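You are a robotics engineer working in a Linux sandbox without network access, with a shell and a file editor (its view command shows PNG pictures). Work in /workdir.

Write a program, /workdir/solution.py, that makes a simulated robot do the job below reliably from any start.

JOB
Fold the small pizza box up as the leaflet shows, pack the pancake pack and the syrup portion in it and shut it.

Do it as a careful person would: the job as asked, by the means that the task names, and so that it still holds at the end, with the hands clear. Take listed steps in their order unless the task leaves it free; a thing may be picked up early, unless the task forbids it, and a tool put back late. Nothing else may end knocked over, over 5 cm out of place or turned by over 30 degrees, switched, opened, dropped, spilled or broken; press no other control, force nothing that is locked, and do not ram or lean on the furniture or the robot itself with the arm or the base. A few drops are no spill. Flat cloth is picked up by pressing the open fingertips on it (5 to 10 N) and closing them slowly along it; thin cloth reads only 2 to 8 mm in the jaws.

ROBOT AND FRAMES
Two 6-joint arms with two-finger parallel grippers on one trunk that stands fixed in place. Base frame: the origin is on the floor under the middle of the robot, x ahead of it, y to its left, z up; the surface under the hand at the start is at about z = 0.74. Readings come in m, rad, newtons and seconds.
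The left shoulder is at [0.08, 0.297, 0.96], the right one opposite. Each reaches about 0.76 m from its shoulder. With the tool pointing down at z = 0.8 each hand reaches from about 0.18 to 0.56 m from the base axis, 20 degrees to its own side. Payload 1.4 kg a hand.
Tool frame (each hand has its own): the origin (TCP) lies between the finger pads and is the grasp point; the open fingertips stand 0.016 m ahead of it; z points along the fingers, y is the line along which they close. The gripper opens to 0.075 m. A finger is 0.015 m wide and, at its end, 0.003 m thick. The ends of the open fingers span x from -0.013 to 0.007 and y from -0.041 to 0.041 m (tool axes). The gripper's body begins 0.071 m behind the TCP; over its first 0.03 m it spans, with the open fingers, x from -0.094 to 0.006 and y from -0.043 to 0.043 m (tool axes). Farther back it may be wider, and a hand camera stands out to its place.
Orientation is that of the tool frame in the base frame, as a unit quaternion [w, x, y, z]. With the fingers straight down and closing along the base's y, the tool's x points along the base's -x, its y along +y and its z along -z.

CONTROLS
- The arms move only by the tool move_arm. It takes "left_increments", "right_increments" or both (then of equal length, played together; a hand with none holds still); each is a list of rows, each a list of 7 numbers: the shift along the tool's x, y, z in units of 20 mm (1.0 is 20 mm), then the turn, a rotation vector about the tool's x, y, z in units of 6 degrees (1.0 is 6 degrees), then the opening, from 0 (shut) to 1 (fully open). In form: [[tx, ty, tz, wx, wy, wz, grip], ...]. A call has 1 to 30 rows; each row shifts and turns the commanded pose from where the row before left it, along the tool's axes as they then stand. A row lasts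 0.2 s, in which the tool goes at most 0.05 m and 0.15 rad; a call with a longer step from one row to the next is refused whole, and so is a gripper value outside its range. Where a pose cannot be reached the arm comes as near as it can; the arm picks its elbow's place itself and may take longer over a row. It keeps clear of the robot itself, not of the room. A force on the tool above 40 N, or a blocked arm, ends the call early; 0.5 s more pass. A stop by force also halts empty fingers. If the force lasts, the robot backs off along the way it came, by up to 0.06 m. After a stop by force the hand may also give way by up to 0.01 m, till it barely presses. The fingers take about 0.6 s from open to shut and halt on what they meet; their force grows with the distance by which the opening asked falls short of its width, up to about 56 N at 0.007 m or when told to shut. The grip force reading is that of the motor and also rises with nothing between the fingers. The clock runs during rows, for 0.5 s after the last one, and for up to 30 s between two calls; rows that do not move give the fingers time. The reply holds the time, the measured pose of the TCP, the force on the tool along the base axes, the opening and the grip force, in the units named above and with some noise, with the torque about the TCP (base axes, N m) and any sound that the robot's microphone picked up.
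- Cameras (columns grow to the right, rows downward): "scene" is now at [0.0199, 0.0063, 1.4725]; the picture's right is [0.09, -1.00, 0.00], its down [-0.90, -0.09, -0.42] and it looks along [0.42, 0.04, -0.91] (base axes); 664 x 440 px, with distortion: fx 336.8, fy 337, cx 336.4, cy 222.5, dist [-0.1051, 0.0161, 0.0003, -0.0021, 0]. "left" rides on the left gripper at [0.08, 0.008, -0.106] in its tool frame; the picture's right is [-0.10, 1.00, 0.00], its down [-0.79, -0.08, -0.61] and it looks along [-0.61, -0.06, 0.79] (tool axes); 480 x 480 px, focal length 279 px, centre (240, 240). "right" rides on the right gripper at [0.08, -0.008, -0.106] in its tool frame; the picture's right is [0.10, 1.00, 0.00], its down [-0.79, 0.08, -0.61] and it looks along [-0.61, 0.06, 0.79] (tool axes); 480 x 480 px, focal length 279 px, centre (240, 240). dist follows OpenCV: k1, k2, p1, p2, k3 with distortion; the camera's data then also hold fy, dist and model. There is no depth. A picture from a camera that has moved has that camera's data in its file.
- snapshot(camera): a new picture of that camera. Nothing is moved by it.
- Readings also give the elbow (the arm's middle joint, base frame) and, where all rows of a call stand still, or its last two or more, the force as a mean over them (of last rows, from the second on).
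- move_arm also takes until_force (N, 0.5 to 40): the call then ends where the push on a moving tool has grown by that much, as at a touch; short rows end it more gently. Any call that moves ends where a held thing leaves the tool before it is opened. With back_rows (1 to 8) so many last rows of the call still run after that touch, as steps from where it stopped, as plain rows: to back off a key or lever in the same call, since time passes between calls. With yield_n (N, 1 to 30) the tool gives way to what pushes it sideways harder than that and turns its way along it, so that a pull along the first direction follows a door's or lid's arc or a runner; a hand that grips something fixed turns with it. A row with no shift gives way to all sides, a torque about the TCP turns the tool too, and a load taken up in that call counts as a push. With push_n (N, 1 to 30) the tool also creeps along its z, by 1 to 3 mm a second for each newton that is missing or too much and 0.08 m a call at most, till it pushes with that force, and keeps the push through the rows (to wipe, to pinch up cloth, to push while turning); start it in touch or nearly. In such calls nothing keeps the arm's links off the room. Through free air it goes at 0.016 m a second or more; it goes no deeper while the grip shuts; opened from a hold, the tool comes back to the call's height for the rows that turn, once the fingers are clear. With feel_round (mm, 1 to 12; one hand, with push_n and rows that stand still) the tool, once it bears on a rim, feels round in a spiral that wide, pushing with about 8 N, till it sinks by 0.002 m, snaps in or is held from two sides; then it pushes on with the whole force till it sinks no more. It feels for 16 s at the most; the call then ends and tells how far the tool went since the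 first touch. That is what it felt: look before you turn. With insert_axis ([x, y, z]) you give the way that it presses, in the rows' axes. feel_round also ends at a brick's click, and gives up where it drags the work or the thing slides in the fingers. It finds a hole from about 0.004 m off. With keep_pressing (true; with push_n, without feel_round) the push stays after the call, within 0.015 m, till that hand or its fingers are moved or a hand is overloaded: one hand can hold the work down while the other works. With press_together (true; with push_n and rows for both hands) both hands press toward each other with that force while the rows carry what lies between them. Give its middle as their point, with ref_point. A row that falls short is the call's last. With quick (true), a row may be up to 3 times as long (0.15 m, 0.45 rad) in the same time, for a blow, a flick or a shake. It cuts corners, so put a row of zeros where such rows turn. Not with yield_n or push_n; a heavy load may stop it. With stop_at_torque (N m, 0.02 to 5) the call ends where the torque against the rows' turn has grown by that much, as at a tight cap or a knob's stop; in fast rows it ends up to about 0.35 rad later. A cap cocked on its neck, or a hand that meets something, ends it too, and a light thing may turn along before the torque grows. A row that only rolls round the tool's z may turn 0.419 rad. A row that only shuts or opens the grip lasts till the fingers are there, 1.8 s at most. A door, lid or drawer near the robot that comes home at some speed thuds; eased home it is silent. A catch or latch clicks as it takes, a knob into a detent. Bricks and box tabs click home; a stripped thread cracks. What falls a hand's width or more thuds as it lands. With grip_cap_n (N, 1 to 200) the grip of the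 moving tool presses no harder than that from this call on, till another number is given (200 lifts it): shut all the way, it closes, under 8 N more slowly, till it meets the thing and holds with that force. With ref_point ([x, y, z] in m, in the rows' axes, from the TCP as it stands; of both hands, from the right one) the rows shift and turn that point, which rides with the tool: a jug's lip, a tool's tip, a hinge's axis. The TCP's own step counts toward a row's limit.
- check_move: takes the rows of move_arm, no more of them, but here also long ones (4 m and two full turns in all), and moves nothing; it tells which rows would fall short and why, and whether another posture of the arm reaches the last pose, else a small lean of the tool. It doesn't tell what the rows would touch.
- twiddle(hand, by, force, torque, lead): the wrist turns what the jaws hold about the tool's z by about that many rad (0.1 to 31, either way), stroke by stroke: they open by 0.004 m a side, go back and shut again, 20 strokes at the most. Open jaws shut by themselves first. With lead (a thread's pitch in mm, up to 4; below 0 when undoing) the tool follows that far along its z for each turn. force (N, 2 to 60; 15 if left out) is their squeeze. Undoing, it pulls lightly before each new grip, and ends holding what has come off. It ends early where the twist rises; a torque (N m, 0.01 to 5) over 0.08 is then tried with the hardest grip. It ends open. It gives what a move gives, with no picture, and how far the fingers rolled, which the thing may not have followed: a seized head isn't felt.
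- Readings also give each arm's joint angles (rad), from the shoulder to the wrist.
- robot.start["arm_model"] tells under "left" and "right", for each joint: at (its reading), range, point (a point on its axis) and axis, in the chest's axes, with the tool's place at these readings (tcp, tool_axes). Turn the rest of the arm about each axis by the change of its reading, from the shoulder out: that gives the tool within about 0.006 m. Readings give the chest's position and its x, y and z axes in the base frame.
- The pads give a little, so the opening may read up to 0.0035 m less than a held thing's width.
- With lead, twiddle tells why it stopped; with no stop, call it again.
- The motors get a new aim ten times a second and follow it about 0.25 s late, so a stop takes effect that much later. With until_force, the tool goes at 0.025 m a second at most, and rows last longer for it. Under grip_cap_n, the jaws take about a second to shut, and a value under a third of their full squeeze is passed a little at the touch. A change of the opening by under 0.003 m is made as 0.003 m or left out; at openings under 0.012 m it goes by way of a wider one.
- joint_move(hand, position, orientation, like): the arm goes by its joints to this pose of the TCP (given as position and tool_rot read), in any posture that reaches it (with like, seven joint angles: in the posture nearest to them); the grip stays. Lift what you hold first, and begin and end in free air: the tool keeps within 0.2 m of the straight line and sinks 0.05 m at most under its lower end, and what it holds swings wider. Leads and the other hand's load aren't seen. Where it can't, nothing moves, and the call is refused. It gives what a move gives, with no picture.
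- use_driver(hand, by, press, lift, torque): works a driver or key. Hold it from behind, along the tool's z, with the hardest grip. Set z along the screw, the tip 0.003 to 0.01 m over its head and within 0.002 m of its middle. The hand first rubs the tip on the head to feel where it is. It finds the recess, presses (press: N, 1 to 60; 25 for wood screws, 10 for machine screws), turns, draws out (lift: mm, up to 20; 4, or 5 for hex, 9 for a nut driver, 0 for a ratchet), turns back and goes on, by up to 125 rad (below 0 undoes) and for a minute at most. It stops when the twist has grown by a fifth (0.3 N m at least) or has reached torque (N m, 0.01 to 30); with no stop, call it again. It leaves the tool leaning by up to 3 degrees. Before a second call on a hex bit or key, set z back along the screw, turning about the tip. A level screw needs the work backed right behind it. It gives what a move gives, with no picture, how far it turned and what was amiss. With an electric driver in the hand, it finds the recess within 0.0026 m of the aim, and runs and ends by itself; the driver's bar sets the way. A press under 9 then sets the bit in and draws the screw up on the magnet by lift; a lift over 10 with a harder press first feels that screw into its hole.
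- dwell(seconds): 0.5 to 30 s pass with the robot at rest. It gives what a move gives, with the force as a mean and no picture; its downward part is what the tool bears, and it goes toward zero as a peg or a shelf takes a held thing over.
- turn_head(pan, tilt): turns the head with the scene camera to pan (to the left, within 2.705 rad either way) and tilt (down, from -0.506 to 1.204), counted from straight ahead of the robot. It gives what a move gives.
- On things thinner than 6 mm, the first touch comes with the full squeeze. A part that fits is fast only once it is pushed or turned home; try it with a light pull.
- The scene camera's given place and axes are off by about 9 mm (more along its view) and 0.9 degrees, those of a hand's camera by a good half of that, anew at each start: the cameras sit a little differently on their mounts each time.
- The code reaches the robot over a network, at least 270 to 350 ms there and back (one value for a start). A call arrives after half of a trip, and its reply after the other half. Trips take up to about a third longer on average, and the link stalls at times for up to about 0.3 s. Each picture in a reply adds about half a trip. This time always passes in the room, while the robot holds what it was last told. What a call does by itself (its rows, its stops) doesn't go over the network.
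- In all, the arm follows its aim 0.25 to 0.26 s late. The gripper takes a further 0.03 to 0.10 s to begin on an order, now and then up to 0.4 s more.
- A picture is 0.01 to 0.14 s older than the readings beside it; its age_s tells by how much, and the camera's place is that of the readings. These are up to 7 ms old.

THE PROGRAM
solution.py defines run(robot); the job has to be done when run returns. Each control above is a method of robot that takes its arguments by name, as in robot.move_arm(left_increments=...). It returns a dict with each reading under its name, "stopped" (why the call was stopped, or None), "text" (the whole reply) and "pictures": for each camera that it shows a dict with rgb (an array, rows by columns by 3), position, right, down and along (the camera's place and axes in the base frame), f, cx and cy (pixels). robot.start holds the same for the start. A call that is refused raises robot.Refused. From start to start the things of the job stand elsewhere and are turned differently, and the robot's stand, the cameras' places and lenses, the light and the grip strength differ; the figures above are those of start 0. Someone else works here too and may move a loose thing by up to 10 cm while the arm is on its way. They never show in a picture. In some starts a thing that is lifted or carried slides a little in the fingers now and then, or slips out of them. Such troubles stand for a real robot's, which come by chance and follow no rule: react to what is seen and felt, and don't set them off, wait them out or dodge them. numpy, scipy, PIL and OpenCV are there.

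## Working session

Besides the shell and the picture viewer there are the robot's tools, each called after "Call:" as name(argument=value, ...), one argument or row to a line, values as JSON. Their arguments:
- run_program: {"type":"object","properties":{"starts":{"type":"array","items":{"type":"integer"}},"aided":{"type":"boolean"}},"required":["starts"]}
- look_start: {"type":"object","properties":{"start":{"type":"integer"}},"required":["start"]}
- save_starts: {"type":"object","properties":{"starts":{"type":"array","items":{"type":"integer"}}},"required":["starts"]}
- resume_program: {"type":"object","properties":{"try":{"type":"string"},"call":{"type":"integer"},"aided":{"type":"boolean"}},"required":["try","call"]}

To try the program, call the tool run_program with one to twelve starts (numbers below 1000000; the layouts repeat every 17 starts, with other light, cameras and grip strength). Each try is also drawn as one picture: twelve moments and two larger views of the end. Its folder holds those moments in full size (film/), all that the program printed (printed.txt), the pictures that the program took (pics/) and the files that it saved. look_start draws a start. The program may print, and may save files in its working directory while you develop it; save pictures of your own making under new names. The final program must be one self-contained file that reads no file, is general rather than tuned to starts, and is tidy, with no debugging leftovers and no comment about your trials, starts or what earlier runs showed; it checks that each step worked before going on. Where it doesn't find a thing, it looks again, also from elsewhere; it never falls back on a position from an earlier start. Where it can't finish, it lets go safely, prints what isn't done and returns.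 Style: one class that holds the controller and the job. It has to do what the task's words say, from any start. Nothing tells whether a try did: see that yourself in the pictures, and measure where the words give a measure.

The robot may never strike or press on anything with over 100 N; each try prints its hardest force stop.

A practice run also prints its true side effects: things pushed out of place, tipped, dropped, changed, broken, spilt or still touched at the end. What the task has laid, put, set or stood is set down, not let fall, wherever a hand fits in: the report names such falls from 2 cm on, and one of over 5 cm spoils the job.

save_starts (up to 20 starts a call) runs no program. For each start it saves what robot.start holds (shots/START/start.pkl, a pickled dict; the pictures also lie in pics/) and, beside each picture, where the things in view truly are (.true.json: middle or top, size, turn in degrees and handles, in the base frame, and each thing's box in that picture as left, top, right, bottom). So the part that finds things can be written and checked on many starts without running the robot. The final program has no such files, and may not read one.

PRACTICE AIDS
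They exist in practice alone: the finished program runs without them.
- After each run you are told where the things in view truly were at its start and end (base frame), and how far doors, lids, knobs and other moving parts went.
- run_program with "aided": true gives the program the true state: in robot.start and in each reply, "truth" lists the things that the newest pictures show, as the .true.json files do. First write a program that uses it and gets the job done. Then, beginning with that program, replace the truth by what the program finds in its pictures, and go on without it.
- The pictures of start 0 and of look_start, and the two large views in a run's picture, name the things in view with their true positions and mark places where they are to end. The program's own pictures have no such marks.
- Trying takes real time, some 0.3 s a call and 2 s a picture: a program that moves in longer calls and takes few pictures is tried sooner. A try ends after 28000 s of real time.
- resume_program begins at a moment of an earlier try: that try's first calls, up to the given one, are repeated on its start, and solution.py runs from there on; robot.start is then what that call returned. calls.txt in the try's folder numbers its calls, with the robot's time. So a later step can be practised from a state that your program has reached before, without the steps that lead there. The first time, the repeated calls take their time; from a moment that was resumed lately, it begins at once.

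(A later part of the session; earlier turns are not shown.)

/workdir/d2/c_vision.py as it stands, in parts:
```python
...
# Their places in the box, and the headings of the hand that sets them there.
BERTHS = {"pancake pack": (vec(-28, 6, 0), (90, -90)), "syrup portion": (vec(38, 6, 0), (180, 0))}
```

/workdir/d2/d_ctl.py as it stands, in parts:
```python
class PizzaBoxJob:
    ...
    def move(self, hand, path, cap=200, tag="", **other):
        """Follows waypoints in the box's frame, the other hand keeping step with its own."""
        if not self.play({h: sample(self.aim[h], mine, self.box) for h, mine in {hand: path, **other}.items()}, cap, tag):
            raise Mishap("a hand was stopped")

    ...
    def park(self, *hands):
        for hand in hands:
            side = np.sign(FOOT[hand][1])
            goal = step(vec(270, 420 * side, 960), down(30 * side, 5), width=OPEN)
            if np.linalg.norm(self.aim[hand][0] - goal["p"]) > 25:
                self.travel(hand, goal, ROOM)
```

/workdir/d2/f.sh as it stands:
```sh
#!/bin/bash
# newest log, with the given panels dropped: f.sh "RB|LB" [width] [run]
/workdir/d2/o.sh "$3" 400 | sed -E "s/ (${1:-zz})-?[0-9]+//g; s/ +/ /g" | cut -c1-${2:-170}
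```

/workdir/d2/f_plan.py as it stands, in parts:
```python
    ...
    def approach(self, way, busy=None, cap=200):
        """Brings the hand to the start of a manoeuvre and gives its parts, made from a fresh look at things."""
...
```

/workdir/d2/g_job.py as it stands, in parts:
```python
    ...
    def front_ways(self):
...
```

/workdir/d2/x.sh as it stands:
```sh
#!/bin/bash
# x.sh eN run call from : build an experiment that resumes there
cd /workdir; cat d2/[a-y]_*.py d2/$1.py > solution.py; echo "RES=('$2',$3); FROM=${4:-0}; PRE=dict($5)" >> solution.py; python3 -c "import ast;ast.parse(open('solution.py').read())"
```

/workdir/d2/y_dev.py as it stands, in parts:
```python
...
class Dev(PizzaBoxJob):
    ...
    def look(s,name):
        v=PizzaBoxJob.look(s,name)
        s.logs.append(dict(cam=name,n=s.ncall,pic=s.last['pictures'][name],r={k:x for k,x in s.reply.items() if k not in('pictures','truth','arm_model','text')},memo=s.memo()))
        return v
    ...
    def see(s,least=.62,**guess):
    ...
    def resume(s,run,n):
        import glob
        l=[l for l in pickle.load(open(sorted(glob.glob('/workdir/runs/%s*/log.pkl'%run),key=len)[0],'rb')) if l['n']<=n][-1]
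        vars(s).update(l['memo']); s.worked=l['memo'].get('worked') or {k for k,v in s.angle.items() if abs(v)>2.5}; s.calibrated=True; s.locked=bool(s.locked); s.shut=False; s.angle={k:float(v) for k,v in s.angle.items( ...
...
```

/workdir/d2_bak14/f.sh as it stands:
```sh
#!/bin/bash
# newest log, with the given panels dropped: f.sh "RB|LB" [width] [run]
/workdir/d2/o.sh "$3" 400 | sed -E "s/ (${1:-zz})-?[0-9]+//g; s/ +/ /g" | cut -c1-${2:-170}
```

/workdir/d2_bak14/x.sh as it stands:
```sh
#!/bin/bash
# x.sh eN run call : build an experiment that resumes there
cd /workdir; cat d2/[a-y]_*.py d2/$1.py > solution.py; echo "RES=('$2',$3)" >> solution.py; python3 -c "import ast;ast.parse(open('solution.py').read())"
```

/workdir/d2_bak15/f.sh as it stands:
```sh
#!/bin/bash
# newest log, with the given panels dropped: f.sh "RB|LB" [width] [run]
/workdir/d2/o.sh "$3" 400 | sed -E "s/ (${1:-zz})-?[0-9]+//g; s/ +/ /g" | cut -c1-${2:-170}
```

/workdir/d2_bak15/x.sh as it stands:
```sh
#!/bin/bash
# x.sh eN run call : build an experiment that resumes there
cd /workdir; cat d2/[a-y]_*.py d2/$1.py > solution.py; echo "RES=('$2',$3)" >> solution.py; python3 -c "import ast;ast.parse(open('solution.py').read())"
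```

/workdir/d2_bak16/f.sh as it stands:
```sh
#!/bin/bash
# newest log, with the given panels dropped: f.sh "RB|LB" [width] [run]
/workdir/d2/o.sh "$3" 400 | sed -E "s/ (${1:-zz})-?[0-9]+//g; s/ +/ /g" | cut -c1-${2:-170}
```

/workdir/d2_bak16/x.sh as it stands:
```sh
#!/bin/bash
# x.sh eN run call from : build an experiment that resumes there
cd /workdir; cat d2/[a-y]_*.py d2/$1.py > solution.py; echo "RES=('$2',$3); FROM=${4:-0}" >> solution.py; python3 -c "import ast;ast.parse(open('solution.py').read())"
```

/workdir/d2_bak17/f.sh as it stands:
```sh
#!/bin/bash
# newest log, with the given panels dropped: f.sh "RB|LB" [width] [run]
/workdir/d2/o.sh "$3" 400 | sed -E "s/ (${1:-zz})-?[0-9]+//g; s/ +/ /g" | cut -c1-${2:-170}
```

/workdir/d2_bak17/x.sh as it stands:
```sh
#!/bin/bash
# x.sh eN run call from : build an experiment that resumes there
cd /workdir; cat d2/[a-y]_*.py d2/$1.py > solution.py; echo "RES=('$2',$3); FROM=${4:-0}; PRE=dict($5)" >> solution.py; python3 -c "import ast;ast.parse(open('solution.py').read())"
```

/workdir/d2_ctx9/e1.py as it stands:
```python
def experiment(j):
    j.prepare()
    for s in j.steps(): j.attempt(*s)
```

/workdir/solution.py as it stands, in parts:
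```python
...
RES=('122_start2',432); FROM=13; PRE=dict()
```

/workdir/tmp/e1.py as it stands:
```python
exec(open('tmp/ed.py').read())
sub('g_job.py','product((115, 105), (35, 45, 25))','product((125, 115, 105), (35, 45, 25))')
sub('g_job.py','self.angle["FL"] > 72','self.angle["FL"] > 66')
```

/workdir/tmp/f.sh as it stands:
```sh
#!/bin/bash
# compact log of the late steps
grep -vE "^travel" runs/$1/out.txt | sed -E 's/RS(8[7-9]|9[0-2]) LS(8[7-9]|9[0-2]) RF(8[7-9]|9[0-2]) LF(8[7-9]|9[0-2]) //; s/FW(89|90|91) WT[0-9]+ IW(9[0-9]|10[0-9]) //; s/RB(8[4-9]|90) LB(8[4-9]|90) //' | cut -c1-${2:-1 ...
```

```bash
cd /workdir; sed -i 's/"pancake pack": (vec(-28, 6, 0)/"pancake pack": (vec(-28, 11, 0)/' d2/c_vision.py; cat > d2/e4.py <<'E'
def experiment(j):
    j.resume(*RES); j.see()
    way,lift,hold=j.front_ways()
    for k,(dM,cap,dt) in enumerate([(0,16,0),(-250,16,0),(0,22,0)]):
        plant,roll,leave=j.approach(lift); axis=np.cross(-Y,Z)
        plant[-1]=dict(plant[-1],M=plant[-1]['M']+dM*axis)
        plant[-2]=dict(plant[-2],M=dM*axis)
        roll=[dict(s,M=s['M']+dM*axis*max(0,1-i/6)) for i,s in enumerate(roll)]
        j.move('left',plant[:-1],cap,'down'); j.move('left',plant[-1:],cap,'plant'); j.look('left')
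        for a,b in ((0,4),(4,7),(7,11),(11,16),(16,40)):
            j.move('left',roll[a:b],cap,'roll%d'%b)
            if b<12: j.look('left')
        j.move('left',leave,cap); j.see(IW=j.angle['IW']+12)
        if j.angle['IW']>10: break
E
d2/x.sh e4 122_start7 228
```

```text
(no output)
```

Call:
resume_program(
  try="122_start7",
  call=228,
  aided=true,
)

```text
start 7: the program ran to its end; ended at 723 s after 44 calls; force stops 1, the hardest at 40 N; side effects: none; picture: runs/124_start7/film.png
truly, at the start (base frame, m): small pizza box middle [0.417, 0.09, 0.741], turned -170.0 degrees; pancake pack middle [0.457, 0.484, 0.751], turned -104.0 degrees; small pizza box inside top [0.417, 0.089, 0.743], turned -170.0 degrees; syrup portion middle [0.323, -0.257, 0.749], turned 85.0 degrees; small pizza box right back ear middle [0.331, -0.038, 0.741], turned to 0.0 degrees (shut 90.0, open 0.0); small pizza box right side middle [0.311, 0.072, 0.741], turned to -0.0 degrees (shut 90.0, open 0.0); small pizza box right lid wing middle [0.36, -0.146, 0.741], turned to 0.0 degrees (shut 90.0, open 0.0); small pizza box right front ear middle [0.292, 0.183, 0.741], turned to -0.0 degrees (shut 90.0, open 0.0); small pizza box inner wall middle [0.388, 0.257, 0.741], turned to -0.0 degrees (shut 90.0, open 0.0); small pizza box wall top middle [0.393, 0.229, 0.741], turned to -0.0 degrees (shut 90.0, open 0.0); small pizza box back wall middle [0.436, -0.02, 0.741], turned to -0.0 degrees (shut 90.0, open 0.0); small pizza box front wall middle [0.398, 0.201, 0.741], turned to -0.0 degrees (shut 90.0, open 0.0); small pizza box lid middle [0.454, -0.126, 0.741], turned to 0.0 degrees (shut 90.0, open 0.0); small pizza box left front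 ear middle [0.503, 0.219, 0.741], turned to -0.0 degrees (shut 90.0, open 0.0); small pizza box left back ear middle [0.541, -0.002, 0.741], turned to 0.0 degrees (shut 90.0, open 0.0); small pizza box lid flap middle [0.472, -0.227, 0.741], turned to 0.0 degrees (shut 90.0, open 0.0)
truly, at the end (base frame, m): small pizza box middle [0.396, 0.096, 0.742], turned 163.0 degrees; pancake pack middle [0.457, 0.484, 0.751], turned -104.0 degrees; syrup portion middle [0.322, -0.261, 0.749], turned 82.0 degrees; small pizza box right front ear middle [0.36, 0.209, 0.775], turned to 61.7 degrees (shut 90.0, open 0.0); small pizza box lid flap middle [0.303, -0.211, 0.742], turned to 0.0 degrees (shut 90.0, open 0.0); small pizza box inner wall middle [0.445, 0.259, 0.742], turned to 0.1 degrees (shut 90.0, open 0.0); small pizza box wall top middle [0.437, 0.231, 0.742], turned to -0.1 degrees (shut 90.0, open 0.0); small pizza box front wall middle [0.429, 0.204, 0.742], turned to -0.0 degrees (shut 90.0, open 0.0); small pizza box lid middle [0.333, -0.114, 0.741], turned to 0.0 degrees (shut 90.0, open 0.0); small pizza box left lid wing middle [0.424, -0.145, 0.742], turned to 0.2 degrees (shut 90.0, open 0.0)
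truly, parts that move: small pizza box right back ear turns from 90 (shut) to 0 (open) degrees: 0 at the start, -2.7 to 91.4 on the way, 65.2 at the end; small pizza box right side turns from 90 (shut) to 0 (open) degrees: -0 at the start, -0 to 137.2 on the way, 68.1 at the end; small pizza box right lid wing turns from 90 (shut) to 0 (open) degrees: 0 at the start, 0 to 0.1 on the way, 0.1 at the end; small pizza box right front ear turns from 90 (shut) to 0 (open) degrees: -0 at the start, -2.7 to 113.8 on the way, 61.7 at the end; small pizza box inner wall turns from 90 (shut) to 0 (open) degrees: -0 at the start, -0.1 to 5.5 on the way, 0.1 at the end; small pizza box wall top turns from 90 (shut) to 0 (open) degrees: -0 at the start, -0.4 to 4.9 on the way, -0.1 at the end; small pizza box back wall turns from 90 (shut) to 0 (open) degrees: -0 at the start, -1 to 0.3 on the way, 0 at the end; small pizza box front wall turns from 90 (shut) to 0 (open) degrees: -0 at the start, -1.1 to 0.4 on the way, -0 at the end
```

```bash
cd /workdir; tmp/f.sh 124_start7 170 | sed -E 's/R[BFS][67][0-9] L[BFS][67][0-9] //g'; ls runs/124_start7/pics/*png | sed 's/.*\///' | tr '\n' ' '
```

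```text
down[236] l[2 -163 -2] e[2 -4 -3] F[2 0 -19] w75/0 | box[407 145] y153  
plant[237] l[2 -158 -2] e[2 0 -3] F[1 5 -17] w68/11 | box[407 147] y153  
roll4[239] l[3 -157 0] e[3 0 -4] F[2 5 -19] w68/10 | box[407 147] y153 WT3 IW3  
roll7[241] l[3 -159 2] e[3 -2 -4] F[1 4 -17] w62/11 | box[407 147] y154 WT5 IW6  
roll11[243] l[10 -150 5] e[10 8 -7] F[-3 4 -19] w47/0 | box[408 143] y155  
roll16[245] l[18 -134 -1] e[18 27 -16] F[-1 0 -15] r[6 -4 -1] | box[409 147] y155 RS72 LS84  
  tight {'arms': 4}
roll40[246] l[24 -141 4] e[24 15 -18] F[-4 1 -17] r[10 -4 1] | box[409 146] y155 RS72 LS92  
  tight {'arms': 4}
   see[250] box[418 125] y155 sh0.98 ERR  MOVED21
  # choose 6
down[252] l[8 -165 -1] e[8 -6 -1] F[0 -3 -20] w74/0 r[1 -3 -1] | box[418 125] y155  
plant[253] l[10 -167 -3] e[10 -10 -4] F[2 6 -18] w53/3 r[0 -3 -2] | box[420 128] y155  
roll4[255] l[15 -161 -2] e[15 -3 -6] F[3 6 -19] w30/11 r[4 -4 -1] | box[412 116] y155  
roll7[257] l[13 -153 -1] e[13 4 -7] F[2 3 -18] w11/0 r[4 -4 -2] | box[412 116] y155  
roll11[259] l[14 -149 -1] e[14 10 -12] F[3 2 -15] r[6 -4 -2] | box[412 117] y155  
roll16[261] l[14 -148 0] e[14 13 -16] F[3 3 -14] r[7 -4 -2] | box[412 117] y155  
  tight {'arms': 0}
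roll40[262] l[17 -147 0] e[17 9 -22] F[-1 2 -11] r[17 -4 0] | box[413 116] y156 [('left hand out of reach, a', 'row 7 (row 7: the arm would 
  File "solution.py", line 2039, in run
    try: experiment(j)
         ~~~~~~~~~~^^^
  File "solution.py", line 2056, in experiment
    j.move('left',roll[a:b],cap,'roll%d'%b)
    ~~~~~~^^^^^^^^^^^^^^^^^^^^^^^^^^^^^^^^^
  File "solution.py", line 946, in move
    raise Mishap("a hand was stopped")
<run_path>.Mishap: a hand was stopped

END robot 700 s, real 40 s, cpu 7 s, calls 262
   see[266] box[397 96] y163 sh0.95 ERR  MOVED36
270_right.png 271_scene.png 272_left.png 273_right.png 275_scene.png 276_left.png 277_right.png 280_left.png 282_left.png 284_left.png 286_left.png 290_scene.png 291_left.png 292_right.png 296_left.png 298_left.png 300_left.png 302_left.png 306_scene.png 307_left.png 308_right.png 
```

```bash
cd /workdir; python3 - <<'E'
import cv2,numpy as np
ims=[cv2.resize(cv2.imread('/workdir/runs/124_start7/pics/%d_left.png'%n)[130:330,90:390],None,fx=2.4,fy=2.4,interpolation=cv2.INTER_CUBIC) for n in (280,282,284,286)]
cv2.imwrite('/workdir/tmp/a.png',np.vstack([np.hstack(ims[:2]),np.hstack(ims[2:])]))
E
```

```text
(no output)
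```

View /workdir/tmp/a.png

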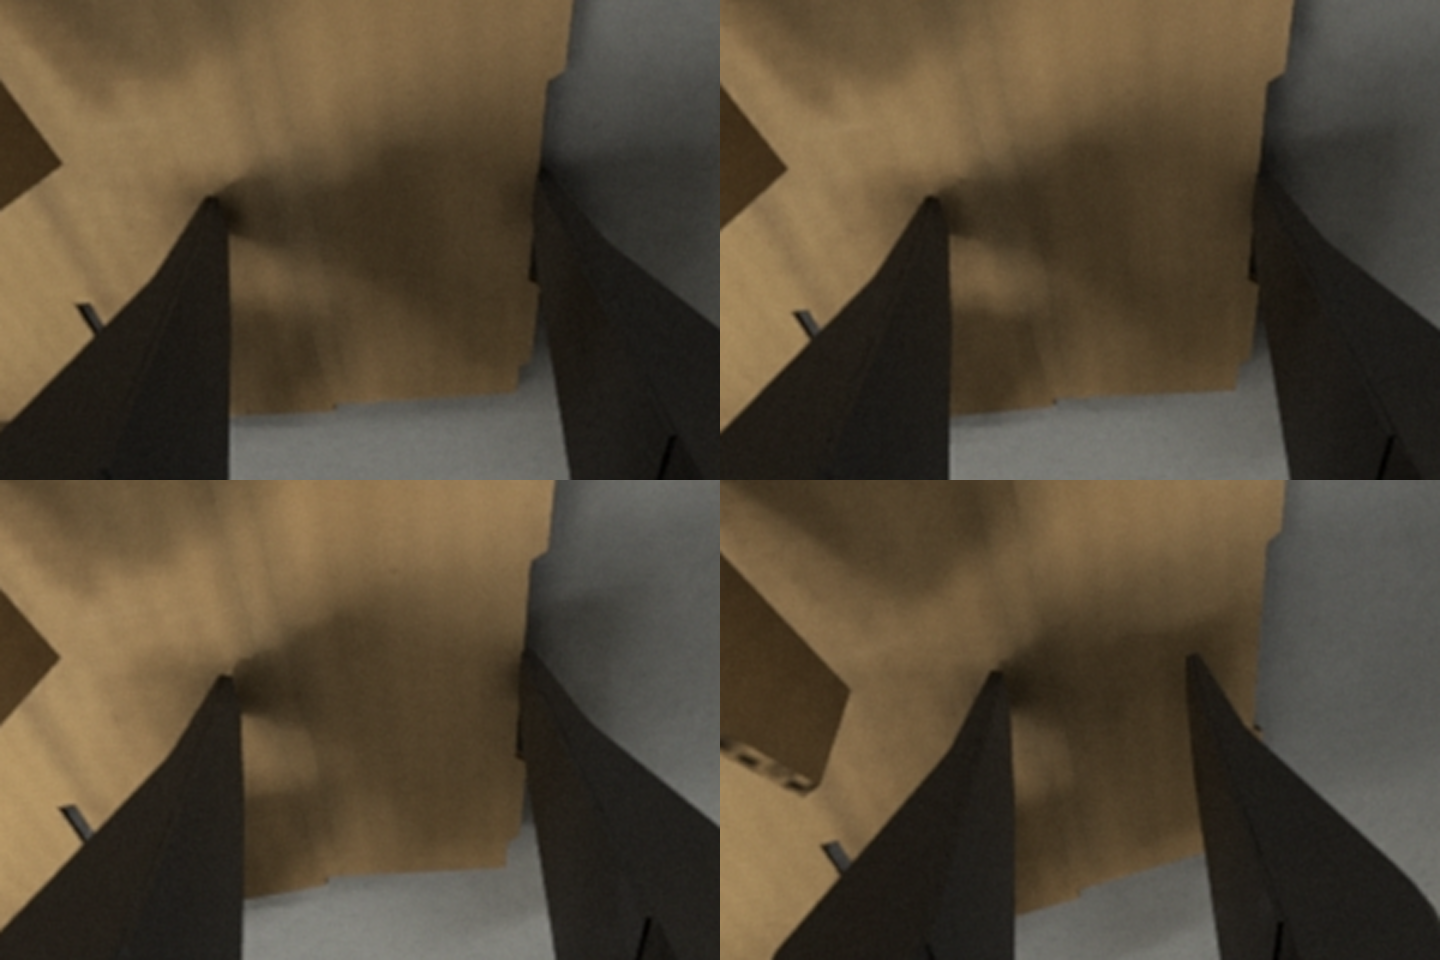

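```bash
cd /workdir; cat > d2/e4.py <<'E'
def experiment(j):
    j.resume(*RES); j.park('right'); j.see()
    way,lift,hold=j.front_ways()
    for k in range(3):
        plant,roll,leave=j.approach(lift); g=PRE.get('g',1); cap=PRE.get('cap',16); lat=PRE.get('lat',1)
        f=lambda path:[dict(s,F=s['F']*(lat,lat,g)) if 'F' in s else s for s in path]
        plant,roll=f(plant),f(roll)
        j.move('left',plant,cap,'plant')
        j.move('left',roll[:12],cap,'roll12'); j.move('left',roll[12:],cap,'roll')
        j.move('left',leave,cap); j.see(IW=j.angle['IW']+12)
        if j.angle['IW']>10: break
E
d2/x.sh e4 122_start7 228 0 "g=1.2"
```

```text
(no output)
```

Call:
resume_program(
  try="122_start7",
  call=228,
  aided=true,
)

```text
start 7: the program ran to its end; ended at 709 s after 24 calls; force stops 0; side effects: none; picture: runs/125_start7/film.png
truly, at the start (base frame, m): small pizza box middle [0.417, 0.09, 0.741], turned -170.0 degrees; pancake pack middle [0.457, 0.484, 0.751], turned -104.0 degrees; small pizza box inside top [0.417, 0.089, 0.743], turned -170.0 degrees; syrup portion middle [0.323, -0.257, 0.749], turned 85.0 degrees; small pizza box right back ear middle [0.331, -0.038, 0.741], turned to 0.0 degrees (shut 90.0, open 0.0); small pizza box right side middle [0.311, 0.072, 0.741], turned to -0.0 degrees (shut 90.0, open 0.0); small pizza box right lid wing middle [0.36, -0.146, 0.741], turned to 0.0 degrees (shut 90.0, open 0.0); small pizza box right front ear middle [0.292, 0.183, 0.741], turned to -0.0 degrees (shut 90.0, open 0.0); small pizza box inner wall middle [0.388, 0.257, 0.741], turned to -0.0 degrees (shut 90.0, open 0.0); small pizza box wall top middle [0.393, 0.229, 0.741], turned to -0.0 degrees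 (shut 90.0, open 0.0); small pizza box back wall middle [0.436, -0.02, 0.741], turned to -0.0 degrees (shut 90.0, open 0.0); small pizza box front wall middle [0.398, 0.201, 0.741], turned to -0.0 degrees (shut 90.0, open 0.0); small pizza box lid middle [0.454, -0.126, 0.741], turned to 0.0 degrees (shut 90.0, open 0.0); small pizza box left front ear middle [0.503, 0.219, 0.741], turned to -0.0 degrees (shut 90.0, open 0.0); small pizza box left back ear middle [0.541, -0.002, 0.741], turned to 0.0 degrees (shut 90.0, open 0.0); small pizza box lid flap middle [0.472, -0.227, 0.741], turned to 0.0 degrees (shut 90.0, open 0.0)
truly, at the end (base frame, m): small pizza box middle [0.406, 0.139, 0.742], turned 155.0 degrees; small pizza box inside top [0.405, 0.137, 0.743], turned 155.0 degrees; syrup portion middle [0.323, -0.257, 0.749], turned 85.0 degrees; small pizza box right front ear middle [0.389, 0.252, 0.774], turned to 66.6 degrees (shut 90.0, open 0.0); small pizza box inner wall middle [0.478, 0.291, 0.75], turned to 19.4 degrees (shut 90.0, open 0.0); small pizza box wall top middle [0.466, 0.266, 0.742], turned to 0.2 degrees (shut 90.0, open 0.0); small pizza box front wall middle [0.454, 0.24, 0.742], turned to -0.0 degrees (shut 90.0, open 0.0); small pizza box left front ear middle [0.504, 0.197, 0.774], turned to 67.7 degrees (shut 90.0, open 0.0); small pizza box left side middle [0.487, 0.1, 0.766], turned to 72.3 degrees (shut 90.0, open 0.0)
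truly, parts that move: small pizza box right back ear turns from 90 (shut) to 0 (open) degrees: 0 at the start, 0 to 65.8 on the way, 65.4 at the end; small pizza box right side turns from 90 (shut) to 0 (open) degrees: -0 at the start, -0 to 72.1 on the way, 72.1 at the end; small pizza box right lid wing turns from 90 (shut) to 0 (open) degrees: 0 at the start, 0 to 0.1 on the way, 0.1 at the end; small pizza box right front ear turns from 90 (shut) to 0 (open) degrees: -0 at the start, -0 to 67.8 on the way, 66.6 at the end; small pizza box inner wall turns from 90 (shut) to 0 (open) degrees: -0 at the start, -0 to 46.6 on the way, 19.4 at the end; small pizza box wall top turns from 90 (shut) to 0 (open) degrees: -0 at the start, -0.2 to 13.1 on the way, 0.2 at the end; small pizza box back wall turns from 90 (shut) to 0 (open) degrees: -0 at the start, -0.3 to -0 on the way, 0 at the end; small pizza box front wall turns from 90 (shut) to 0 (open) degrees: -0 at the start, -0.2 to 0.2 on the way, -0 at the end
```

```bash
cd /workdir; tmp/f.sh 125_start7 170 | sed -E 's/R[BFS][67][0-9] L[BFS][67][0-9] //g'
```

```text
plant[235] l[4 -156 -4] e[4 1 -5] F[2 5 -21] w68/12 | box[407 146] y153  
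roll12[236] l[14 -146 3] e[14 13 -10] F[-1 4 -22] w45/0 r[3 -3 0] | box[408 143] y155 RS72 LS80  
roll[237] l[22 -138 8] e[22 18 -15] F[-5 -1 -21] r[5 -3 1] | box[410 145] y155 RS72 LS92 RF68 LF81  
   see[240] box[410 142] y155 sh1.00 
plant[242] l[5 -158 -4] e[5 0 -5] F[1 3 -21] w66/11 | box[411 144] y155  
roll12[243] l[6 -156 7] e[6 4 -6] F[3 5 -20] w60/10 | box[411 144] y155 WT13 IW14  
  tight {'l strain': 2}
roll[244] l[3 -154 16] e[3 3 -6] F[2 6 -15] w45/13 | box[409 141] y155 WT5 IW47  
   see[247] box[406 139] y155 IW19 sh1.00 
END robot 695 s, real 36 s, cpu 6 s, calls 247
   see[250] box[406 139] y155 IW19 sh1.00 
```

```bash
cd /workdir; wc -l d2/*.py; cat d2/b.sh d2/x.sh; cat d2/e1.py; cat d2/e2.py
```

```text
   143 d2/a_geom.py
    80 d2/b_path.py
    13 d2/blk.py
    48 d2/c_card.py
   291 d2/c_vision.py
   279 d2/c_ways.py
   223 d2/d_ctl.py
     3 d2/e1.py
     3 d2/e2.py
     5 d2/e3.py
    11 d2/e4.py
   224 d2/e_see.py
   151 d2/f_plan.py
   508 d2/g_job.py
    13 d2/lg.py
    11 d2/m.py
    18 d2/ovl.py
    98 d2/y_dev.py
    22 d2/zoff.py
  2144 total
#!/bin/bash
cd /workdir; cat d2/[a-y]_*.py d2/$1.py > solution.py; python3 -c "import ast;ast.parse(open('solution.py').read())"
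#!/bin/bash
# x.sh eN run call from : build an experiment that resumes there
cd /workdir; cat d2/[a-y]_*.py d2/$1.py > solution.py; echo "RES=('$2',$3); FROM=${4:-0}; PRE=dict($5)" >> solution.py; python3 -c "import ast;ast.parse(open('solution.py').read())"
def experiment(j):
    j.let_go()
    for s in j.steps(): j.attempt(*s)
def experiment(j):
    j.resume(*RES); j.angle.update(PRE); j.let_go(); j.take_stock()
    for s in j.steps()[FROM:]: j.attempt(*s)
```

```bash
cd /workdir; sed -n 1,330p d2/g_job.py
```

```text
    # ---- The steps of the leaflet

    def holding(self, hand, y, press, away=15):
        """A hold on the card's middle line, the hand leaning toward its own end of the box."""
        lean, headings = (away, (160, 190, 130)) if hand == self.front else (-away, (215, 190, 240))
        return Way(hand, lambda *R: [pin(vec(0, y, 3), turn(X, lean) @ down(*R), press)], [(h, p) for p in (18, 8, 26) for h in headings])

    def ready(self, work, hold=None):
        """Makes room for some work, and sets the other hand's hold or parks that hand."""
        self.place((work, hold))
        self.park(work[0].hand if hold else self.other(work[0].hand))
        if hold:
            self.move(hold.hand, self.approach(hold, self.room_for(work)[1])[0], tag="hold")

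    def take(self, hand, path, cap=200):
        """Ends a path with card between the jaws."""
        self.move(hand, path, cap, "take")
        self.check_grip(hand)

    def check_grip(self, hand):
        if self.width(hand) < 0.8:
            raise Mishap("the card is not in the jaws")

    def slope(self, names):
        return max(0, sum(self.angle[name] for name in names))

    def prising(self, hand, names, out, length, spots):
        return Way(hand, lambda crease, R0: prise(crease, out, length, R0, min(20, self.slope(names)), self.inset), spots)

    def prise_up(self, way, names, enough):
        """Bends a panel that lies flat till it stays high enough for a finger to get under its edge."""
        for k in range(5):
            plant, roll, leave = self.approach(way._replace(options=way.options[2 * k:] + way.options[:2 * k]))
            self.move(way.hand, plant, 16, "plant")
            caught = self.width(way.hand) > 35
            self.move(way.hand, roll + leave if caught else leave[2:], 16, "roll")
            self.see(**{names[0]: self.angle[names[0]] + 12 * caught})
            self.inset = INSET if caught else max(13, self.inset - 3)
            if self.slope(names) > enough:
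                return
        raise Mishap("an edge won't rise")

    def either(self, job):
        """Makes ready for a job of one manoeuvre with whichever hand has more room for it, and gives that manoeuvre."""
        jobs = [job(hand) for hand in (self.back, self.front)]
        self.place(*jobs)
        work, _ = max(jobs, key=lambda job: min(20, self.room_for(*job)[0]))
        self.park(self.other(work[0].hand))
        return work[0]

    def side_job(self, name, hand, stage):
        out = X if name == "RS" else -X

        def fold(crease, R0):
            take, radius = clamp(crease, out, 51, R0, np.clip(self.angle[name], 16, 66), 20)
            return take, swing(crease, out, radius, R0, 70, 138, 80), [step(width=36, rows=3), step(by=60 * Z)]

        end = 1 if hand == self.back else -1
        spots = [(81.5 * out + y * end * Y, down(-90 * end, lean)) for y in (0, 35, -35, 62, -62) for lean in (20, 28, 12)]
        return [self.prising(hand, [name], out, 51, spots) if stage == "lift" else Way(hand, fold, spots)], None

    def fold_side(self):
        room = lambda name: max(self.room_for(*self.side_job(name, hand, "fold"))[0] for hand in HANDS)
        name = max((name for name in ("RS", "LS") if self.angle[name] < 60), key=lambda name: (self.angle[name] > 15, min(12, room(name))))
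        if self.angle[name] < 16:
            self.prise_up(self.either(lambda hand: self.side_job(name, hand, "lift")), [name], 16)
        way = self.either(lambda hand: self.side_job(name, hand, "fold"))
        take, fold, leave = self.approach(way)
        self.take(way.hand, take)
        self.move(way.hand, fold[:len(fold) // 2 + 2], tag="fold")
        self.move(way.hand, fold[len(fold) // 2 + 2:] + leave)
        self.see(**{name: 76})

    def ear(self, name, tops=(135, 125, 105, 85), start=None):
        side, end = 1 if name[0] == "R" else -1, 1 if name[1] == "B" else -1

        def make(top, lean, flip):
            up, inward = hinge(side * X, min(84, self.angle[name[0] + "S"] + 3))
            foot = vec(81.5 * side, 83.2 * end, 1.5) + 24 * up
            return twist(foot, up, end * Y, inward, 38, 25, flip, lean, self.angle[name] if start is None else start, top, 60)

        return Way(self.back if end > 0 else self.front, make, product(tops, (0, 15, -15), (1, -1)))

    def ear_job(self, names):
        hold = self.holding(self.front, -170, 12) if names[0][1] == "B" else self.holding(self.back, 170, 12)
        return [self.ear(name, *more) for name in names for more in (([85], 0), ([130], 42))], hold

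    def fold_ears(self, names):
        work, hold = self.ear_job(names)
        if self.locked:
            self.grip_tray(work)
        else:
            self.ready(work, hold)
        for name in names + names:
            if self.angle[name] < 64:
                way = self.ear(name) if self.angle[name] < 30 else self.ear(name, (135, 125))
                take, fold, leave = self.approach(way)
                self.take(way.hand, take)
                self.move(way.hand, fold, tag="twist")
                self.move(way.hand, leave)
                self.see(**{name: 60})
        if self.locked:
            self.free_tray()
        else:
            self.move(hold.hand, UNPIN)

    def front_ways(self):
        def make(crease, R0):
            take, reach = clamp(crease, -Y, 52, R0, np.clip(self.slope(("IW", "WT")), 17, 55), 30)
            rise = [step(on_front(wall, bend, reach - 3.4), turn(-X, wall + bend - 90) @ R0, M=-100 * X, F=hinge(-Y, wall)[1], rows=1)
                    for wall, bend in between((0, 60), (92, 25))] + [step(M=-100 * X, F=2 * Y, rows=3)]
            return take, rise, [step(on_front(60, 30, reach - 3.4), R0, rows=6), step(width=50, rows=3), step(by=45 * Z)]

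        spots = [(vec(0, -141, 0), down(180, pitch)) for pitch in (15, 22, 8)]
        return Way(self.front, make, spots), self.prising(self.front, ("IW", "WT"), -Y, 52, spots), self.holding(self.back, 72, 18, 25)

    def raise_front(self):
        way, lift, hold = self.front_ways()
        if self.slope(("IW", "WT")) < 16:
            self.ready([lift, way])
            self.prise_up(lift, ("IW", "WT"), 16)
        self.ready([way], hold)
        take, rise, leave = self.approach(way)
        self.take(way.hand, take)
        self.move(way.hand, rise, tag="rise")
        self.move(way.hand, leave)
        self.move(hold.hand, UNPIN)
        self.see(FW=44, IW=20)

    def rolling(self):
        def steady(lean):
            return [side_grip("LS", self.angle["LS"], 50, lean)[0] + [on_side("LS", 90, 50, lean, F=-3 * Z, rows=3), step(F=-9 * Z, rows=2)]]

        def make(lean):
            bend = self.slope(("IW", "WT"))
            return roll_over(self.angle["FW"], bend, self.angle["RS"]) if bend < 65 else roll_again(self.angle["FW"], lean)

        return [Way(self.front, make, product((5, 15)))], Way(self.back, steady, product((25, 18, 32)))

    def seating(self, y=-83):
        return Way(self.back, lambda heading, x: [pin(vec(x, y, 55), down(heading, 8, 27), 8), [step(F=-22 * Z)]], product((245, 232, 220), (-55, -40)))

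    def seat_tabs(self):
        """The back hand presses on the pinched wall's top while the jaws drag the tabs over their slots, and ease to let them sink."""
        clicks, y = self.clicks, -83
        for _ in range(4):
            touch, press = self.approach(self.seating(y))
            self.move(self.back, touch, tag="seat")
            if self.tip(self.back)[2] > 45:
                self.move(self.back, press + [step(F=-26 * Z)], tag="seat")
                for cap in (14, 25, 40):
                    if self.clicks == clicks:
                        self.move(self.front, [step(width=15, rows=3), step(width=0, rows=6)], cap, tag="nip")
                    if self.clicks == clicks:
                        self.move(self.front, [step(width=15, rows=4)], cap, tag="ease")
                y += 3
            else:
                y -= 4
            self.move(self.back, UNPIN)
            if self.clicks > clicks:
                return True
            self.move(self.front, [step(width=0, rows=5)], TRAY_GRIP)
        return False

    def lock_front(self):
        if self.angle["FW"] < 32:
            self.raise_front()
        if self.angle["FW"] < 32:
            raise Mishap("the front wall stays down")
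        (way,), hold = job = self.rolling()
        self.ready(*job)
        self.check_grip(hold.hand)
        self.angle.update(LS=90, LF=85)
        push, over, pinch = self.approach(way)
        self.move(way.hand, push, tag="push")
        self.move(way.hand, over[:-2], tag="over")
        self.move(way.hand, over[-2:], tag="over")
        self.take(way.hand, pinch)
        self.move(hold.hand, [step(rows=2), step(width=30, rows=3), step(by=60 * Z)])
        self.tray = pinch[0]
        self.angle.update(LOCKED, WT=68, IW=112)
        self.see()
        self.place(([self.seating()], self.tray_hold()))
        clicked = self.seat_tabs()
        self.free_tray()
        self.angle.update(LOCKED if clicked else FRONT_SHAPES[2])
        self.see(**{name: self.angle[name] for name in ("FW", "RB", "LB")})
        self.locked = self.angle["FW"] > 80
        if self.locked:
            self.angle.update(LOCKED)

    def tray_hold(self):
        """The front hand's grip on the front wall: the one that it has, else a new one."""
        if self.tray:
            return Way(self.front, lambda _: [[self.tray], []], [(None,)])
        return Way(self.front, lambda pitch: [tray_grip(pitch)], product((15, 25, 5)))

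    def grip_tray(self, work):
        """The front hand holds the tray from now on, where there is room for the other hand's work."""
        if not self.tray:
            self.park(self.back)
            path, = self.approach(self.tray_hold())
            self.take(self.front, path, TRAY_GRIP)
            self.tray = dict(path[0], **path[1], width=0)
        self.place((work, self.tray_hold()))

    def free_tray(self):
        if self.tray:
            self.tray = None
            self.move(self.front, [step(width=40, rows=3), step(by=(66 - self.tip(self.front)[2]) * Z), step(by=vec(0, -25, 25))])

    def back_ways(self):
        def make(crease, R0):
            take, reach = clamp(crease, Y, 42.3, R0, np.clip(self.angle["FL"], 19, 55), 32)
            return take, *lift_lid(R0, reach + 8)

        spots = [(vec(0, 300.7, 0), down(180, pitch)) for pitch in (20, 28, 12)]
        return Way(self.back, make, spots), self.prising(self.back, ["FL"], Y, 42.3, spots), Way(self.front, tuck, product((32, 26, 38)))

    def lift_back(self):
        """One hand lifts the lid by its flap while the other keeps the back ears in and the tray down."""
        way, lift, ears = self.back_ways()
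        if self.angle["FL"] < 18:
            self.ready([lift, way])
            self.prise_up(lift, ["FL"], 18)
        self.place(([way], ears))
        self.park(self.front)
        take, rise, _ = self.approach(way)
        self.take(way.hand, take)
        self.angle.update(FL=54)
        self.move(ears.hand, self.approach(ears, self.rows(way.hand, rise))[0], tag="tuck")
        reach = np.linalg.norm((self.tip(way.hand) - vec(0, 300.7, 1.5))[1:])
        rise, leave = lift_lid(turn(X, 32) @ take[0]["R"], np.clip(reach, 15, 40))
        self.move(way.hand, rise[:len(rise) * 2 // 3], tag="first")
        self.move(way.hand, rise[len(rise) * 2 // 3:], tag="first")
        self.move(way.hand, leave)
        self.move(ears.hand, UNTUCK)
        self.angle.update(RB=82, LB=82)
        self.see(BW=26, LID=5, FL=10)

    def shoving(self):
        return Way(self.back, lambda pitch: shove(pitch, self.angle["BW"], self.angle["LID"]), product((20, 28, 12)))

    def raise_back(self):
        """Pushes the back wall upright, so that the lid stays well off the table."""
        if self.slope(("BW", "LID")) < 16 and self.angle["RW"] < 30:
            self.lift_back()
        if self.angle["BW"] < 8 or self.slope(("BW", "LID")) < 12:
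            raise Mishap("the back wall stays down")
        way = self.shoving()
        self.grip_tray([way])
        push, ease = self.approach(way)
        self.move(self.front, [step(F=-6 * Z)])
        self.move(self.back, push, tag="shove")
        self.move(self.back, ease)
        self.see(BW=40, LID=self.angle["LID"])

    def wing(self, name):
        def make(end, lean, flip):
            out, (p, up, inward) = X if name == "RW" else -X, on_lid(self.angle["BW"], self.angle["LID"], 118)
            return twist(p + 77.2 * out, up, out, inward, 26, 30, flip, lean, self.angle[name], end, 130)

        return Way(self.back, make, product((138, 128), (30, 22) if name == "RW" else (20, 10, 30, 0), (1, -1)))

    def flap(self):
        return Way(self.back, lambda end, pitch: bend_flap(self.angle["BW"], self.angle["LID"], self.angle["FL"], pitch, end), product((125, 115, 105), (35, 45, 25)))

    def fold_flap(self, name, way, rest):
        self.grip_tray([way])
        take, fold, leave = self.approach(way)
        self.take(way.hand, take)
        self.move(way.hand, fold, tag="fold")
        self.move(way.hand, leave)
        self.see(**{name: rest})

    def berth(self, name):
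        """A place in the box for a thing, clear of what is in there already."""
        room = lambda p: min([32] + [self.off_thing(other, self.box[0] + self.box[1] @ p) for other in self.packed])
        return max([BERTHS[name][0]] + [vec(x, y, 0) for x in (40, -40) for y in (-32, 42)], key=room)

    def fetching(self, name, hand):
        size, goal = SIZES[name], self.berth(name)

        def make(pitch, swing, facing):
            origin, axes = self.things[name]
            along = axes[:, 0] @ self.box[1]
            return fetch((origin - self.box[0]) @ self.box[1] + 6 * Z, np.degrees(np.arctan2(along[1], along[0])) + swing, goal + 9 * Z, facing, pitch, size[1])

        return Way(hand, make, product((0, 10, -10, 20, -20), range(0, 360, 180 if size[0] > size[1] else 45), BERTHS[name][1]))

    def putting(self, name):
        way = self.fetching(name, "left" if self.things[name][0][1] > 0 else "right")
        return Way(way.hand, lambda *option: way.make(*option)[2:], [option for option in way.options if option[1] == 0], 0)

    def pack(self, name):
        self.place(([self.putting(other) for other in self.things] + list(self.closing_ways()), None))
        self.park(*HANDS)
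        self.find(name, self.see())
        if name in self.packed:
            return
        self.wanted = name
        way = max((self.fetching(name, hand) for hand in HANDS), key=lambda way: self.choose(way)[0] + 5 * (way.hand == self.putting(name).hand))
        hand, cramped = way.hand, lambda option: -min(12, self.clearance(hand, self.rows(hand, way.make(*option)[0][:2])).min())
        self.park(self.other(hand))
        take, lift, put, leave = self.approach(way._replace(options=sorted(way.options, key=cramped)))
        back = self.rows(hand, [dict(take[0], width=0)] + take[1:3])
        self.move(hand, take, SOFT_GRIP, "take")
        try:
            self.carry(hand, lift)
            self.travel(hand, put[0], cap=SOFT_GRIP)
            self.see()
            self.carry(hand, put)
        except Mishap:
            if self.laden(hand):
                self.play({hand: self.route(hand, self.aim[hand], back[0]) + back}, SOFT_GRIP)
            raise
        self.move(hand, leave, SOFT_GRIP, "leave")
        self.wanted = None
        del self.things[name]
        self.find(name, self.see())

    def carry(self, hand, path):
        if not self.laden(hand):
            raise Mishap(f"the {self.wanted} is not in the jaws")
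        self.move(hand, path, SOFT_GRIP, "carry")

    def closing_ways(self):
        return (Way(self.back, lambda dip: far_cradle(self.angle["BW"], self.angle["LID"], dip), product((39, 49, 29)), 1),
                Way(self.front, near_cradle, product((74, 84, 64)), 0),
```

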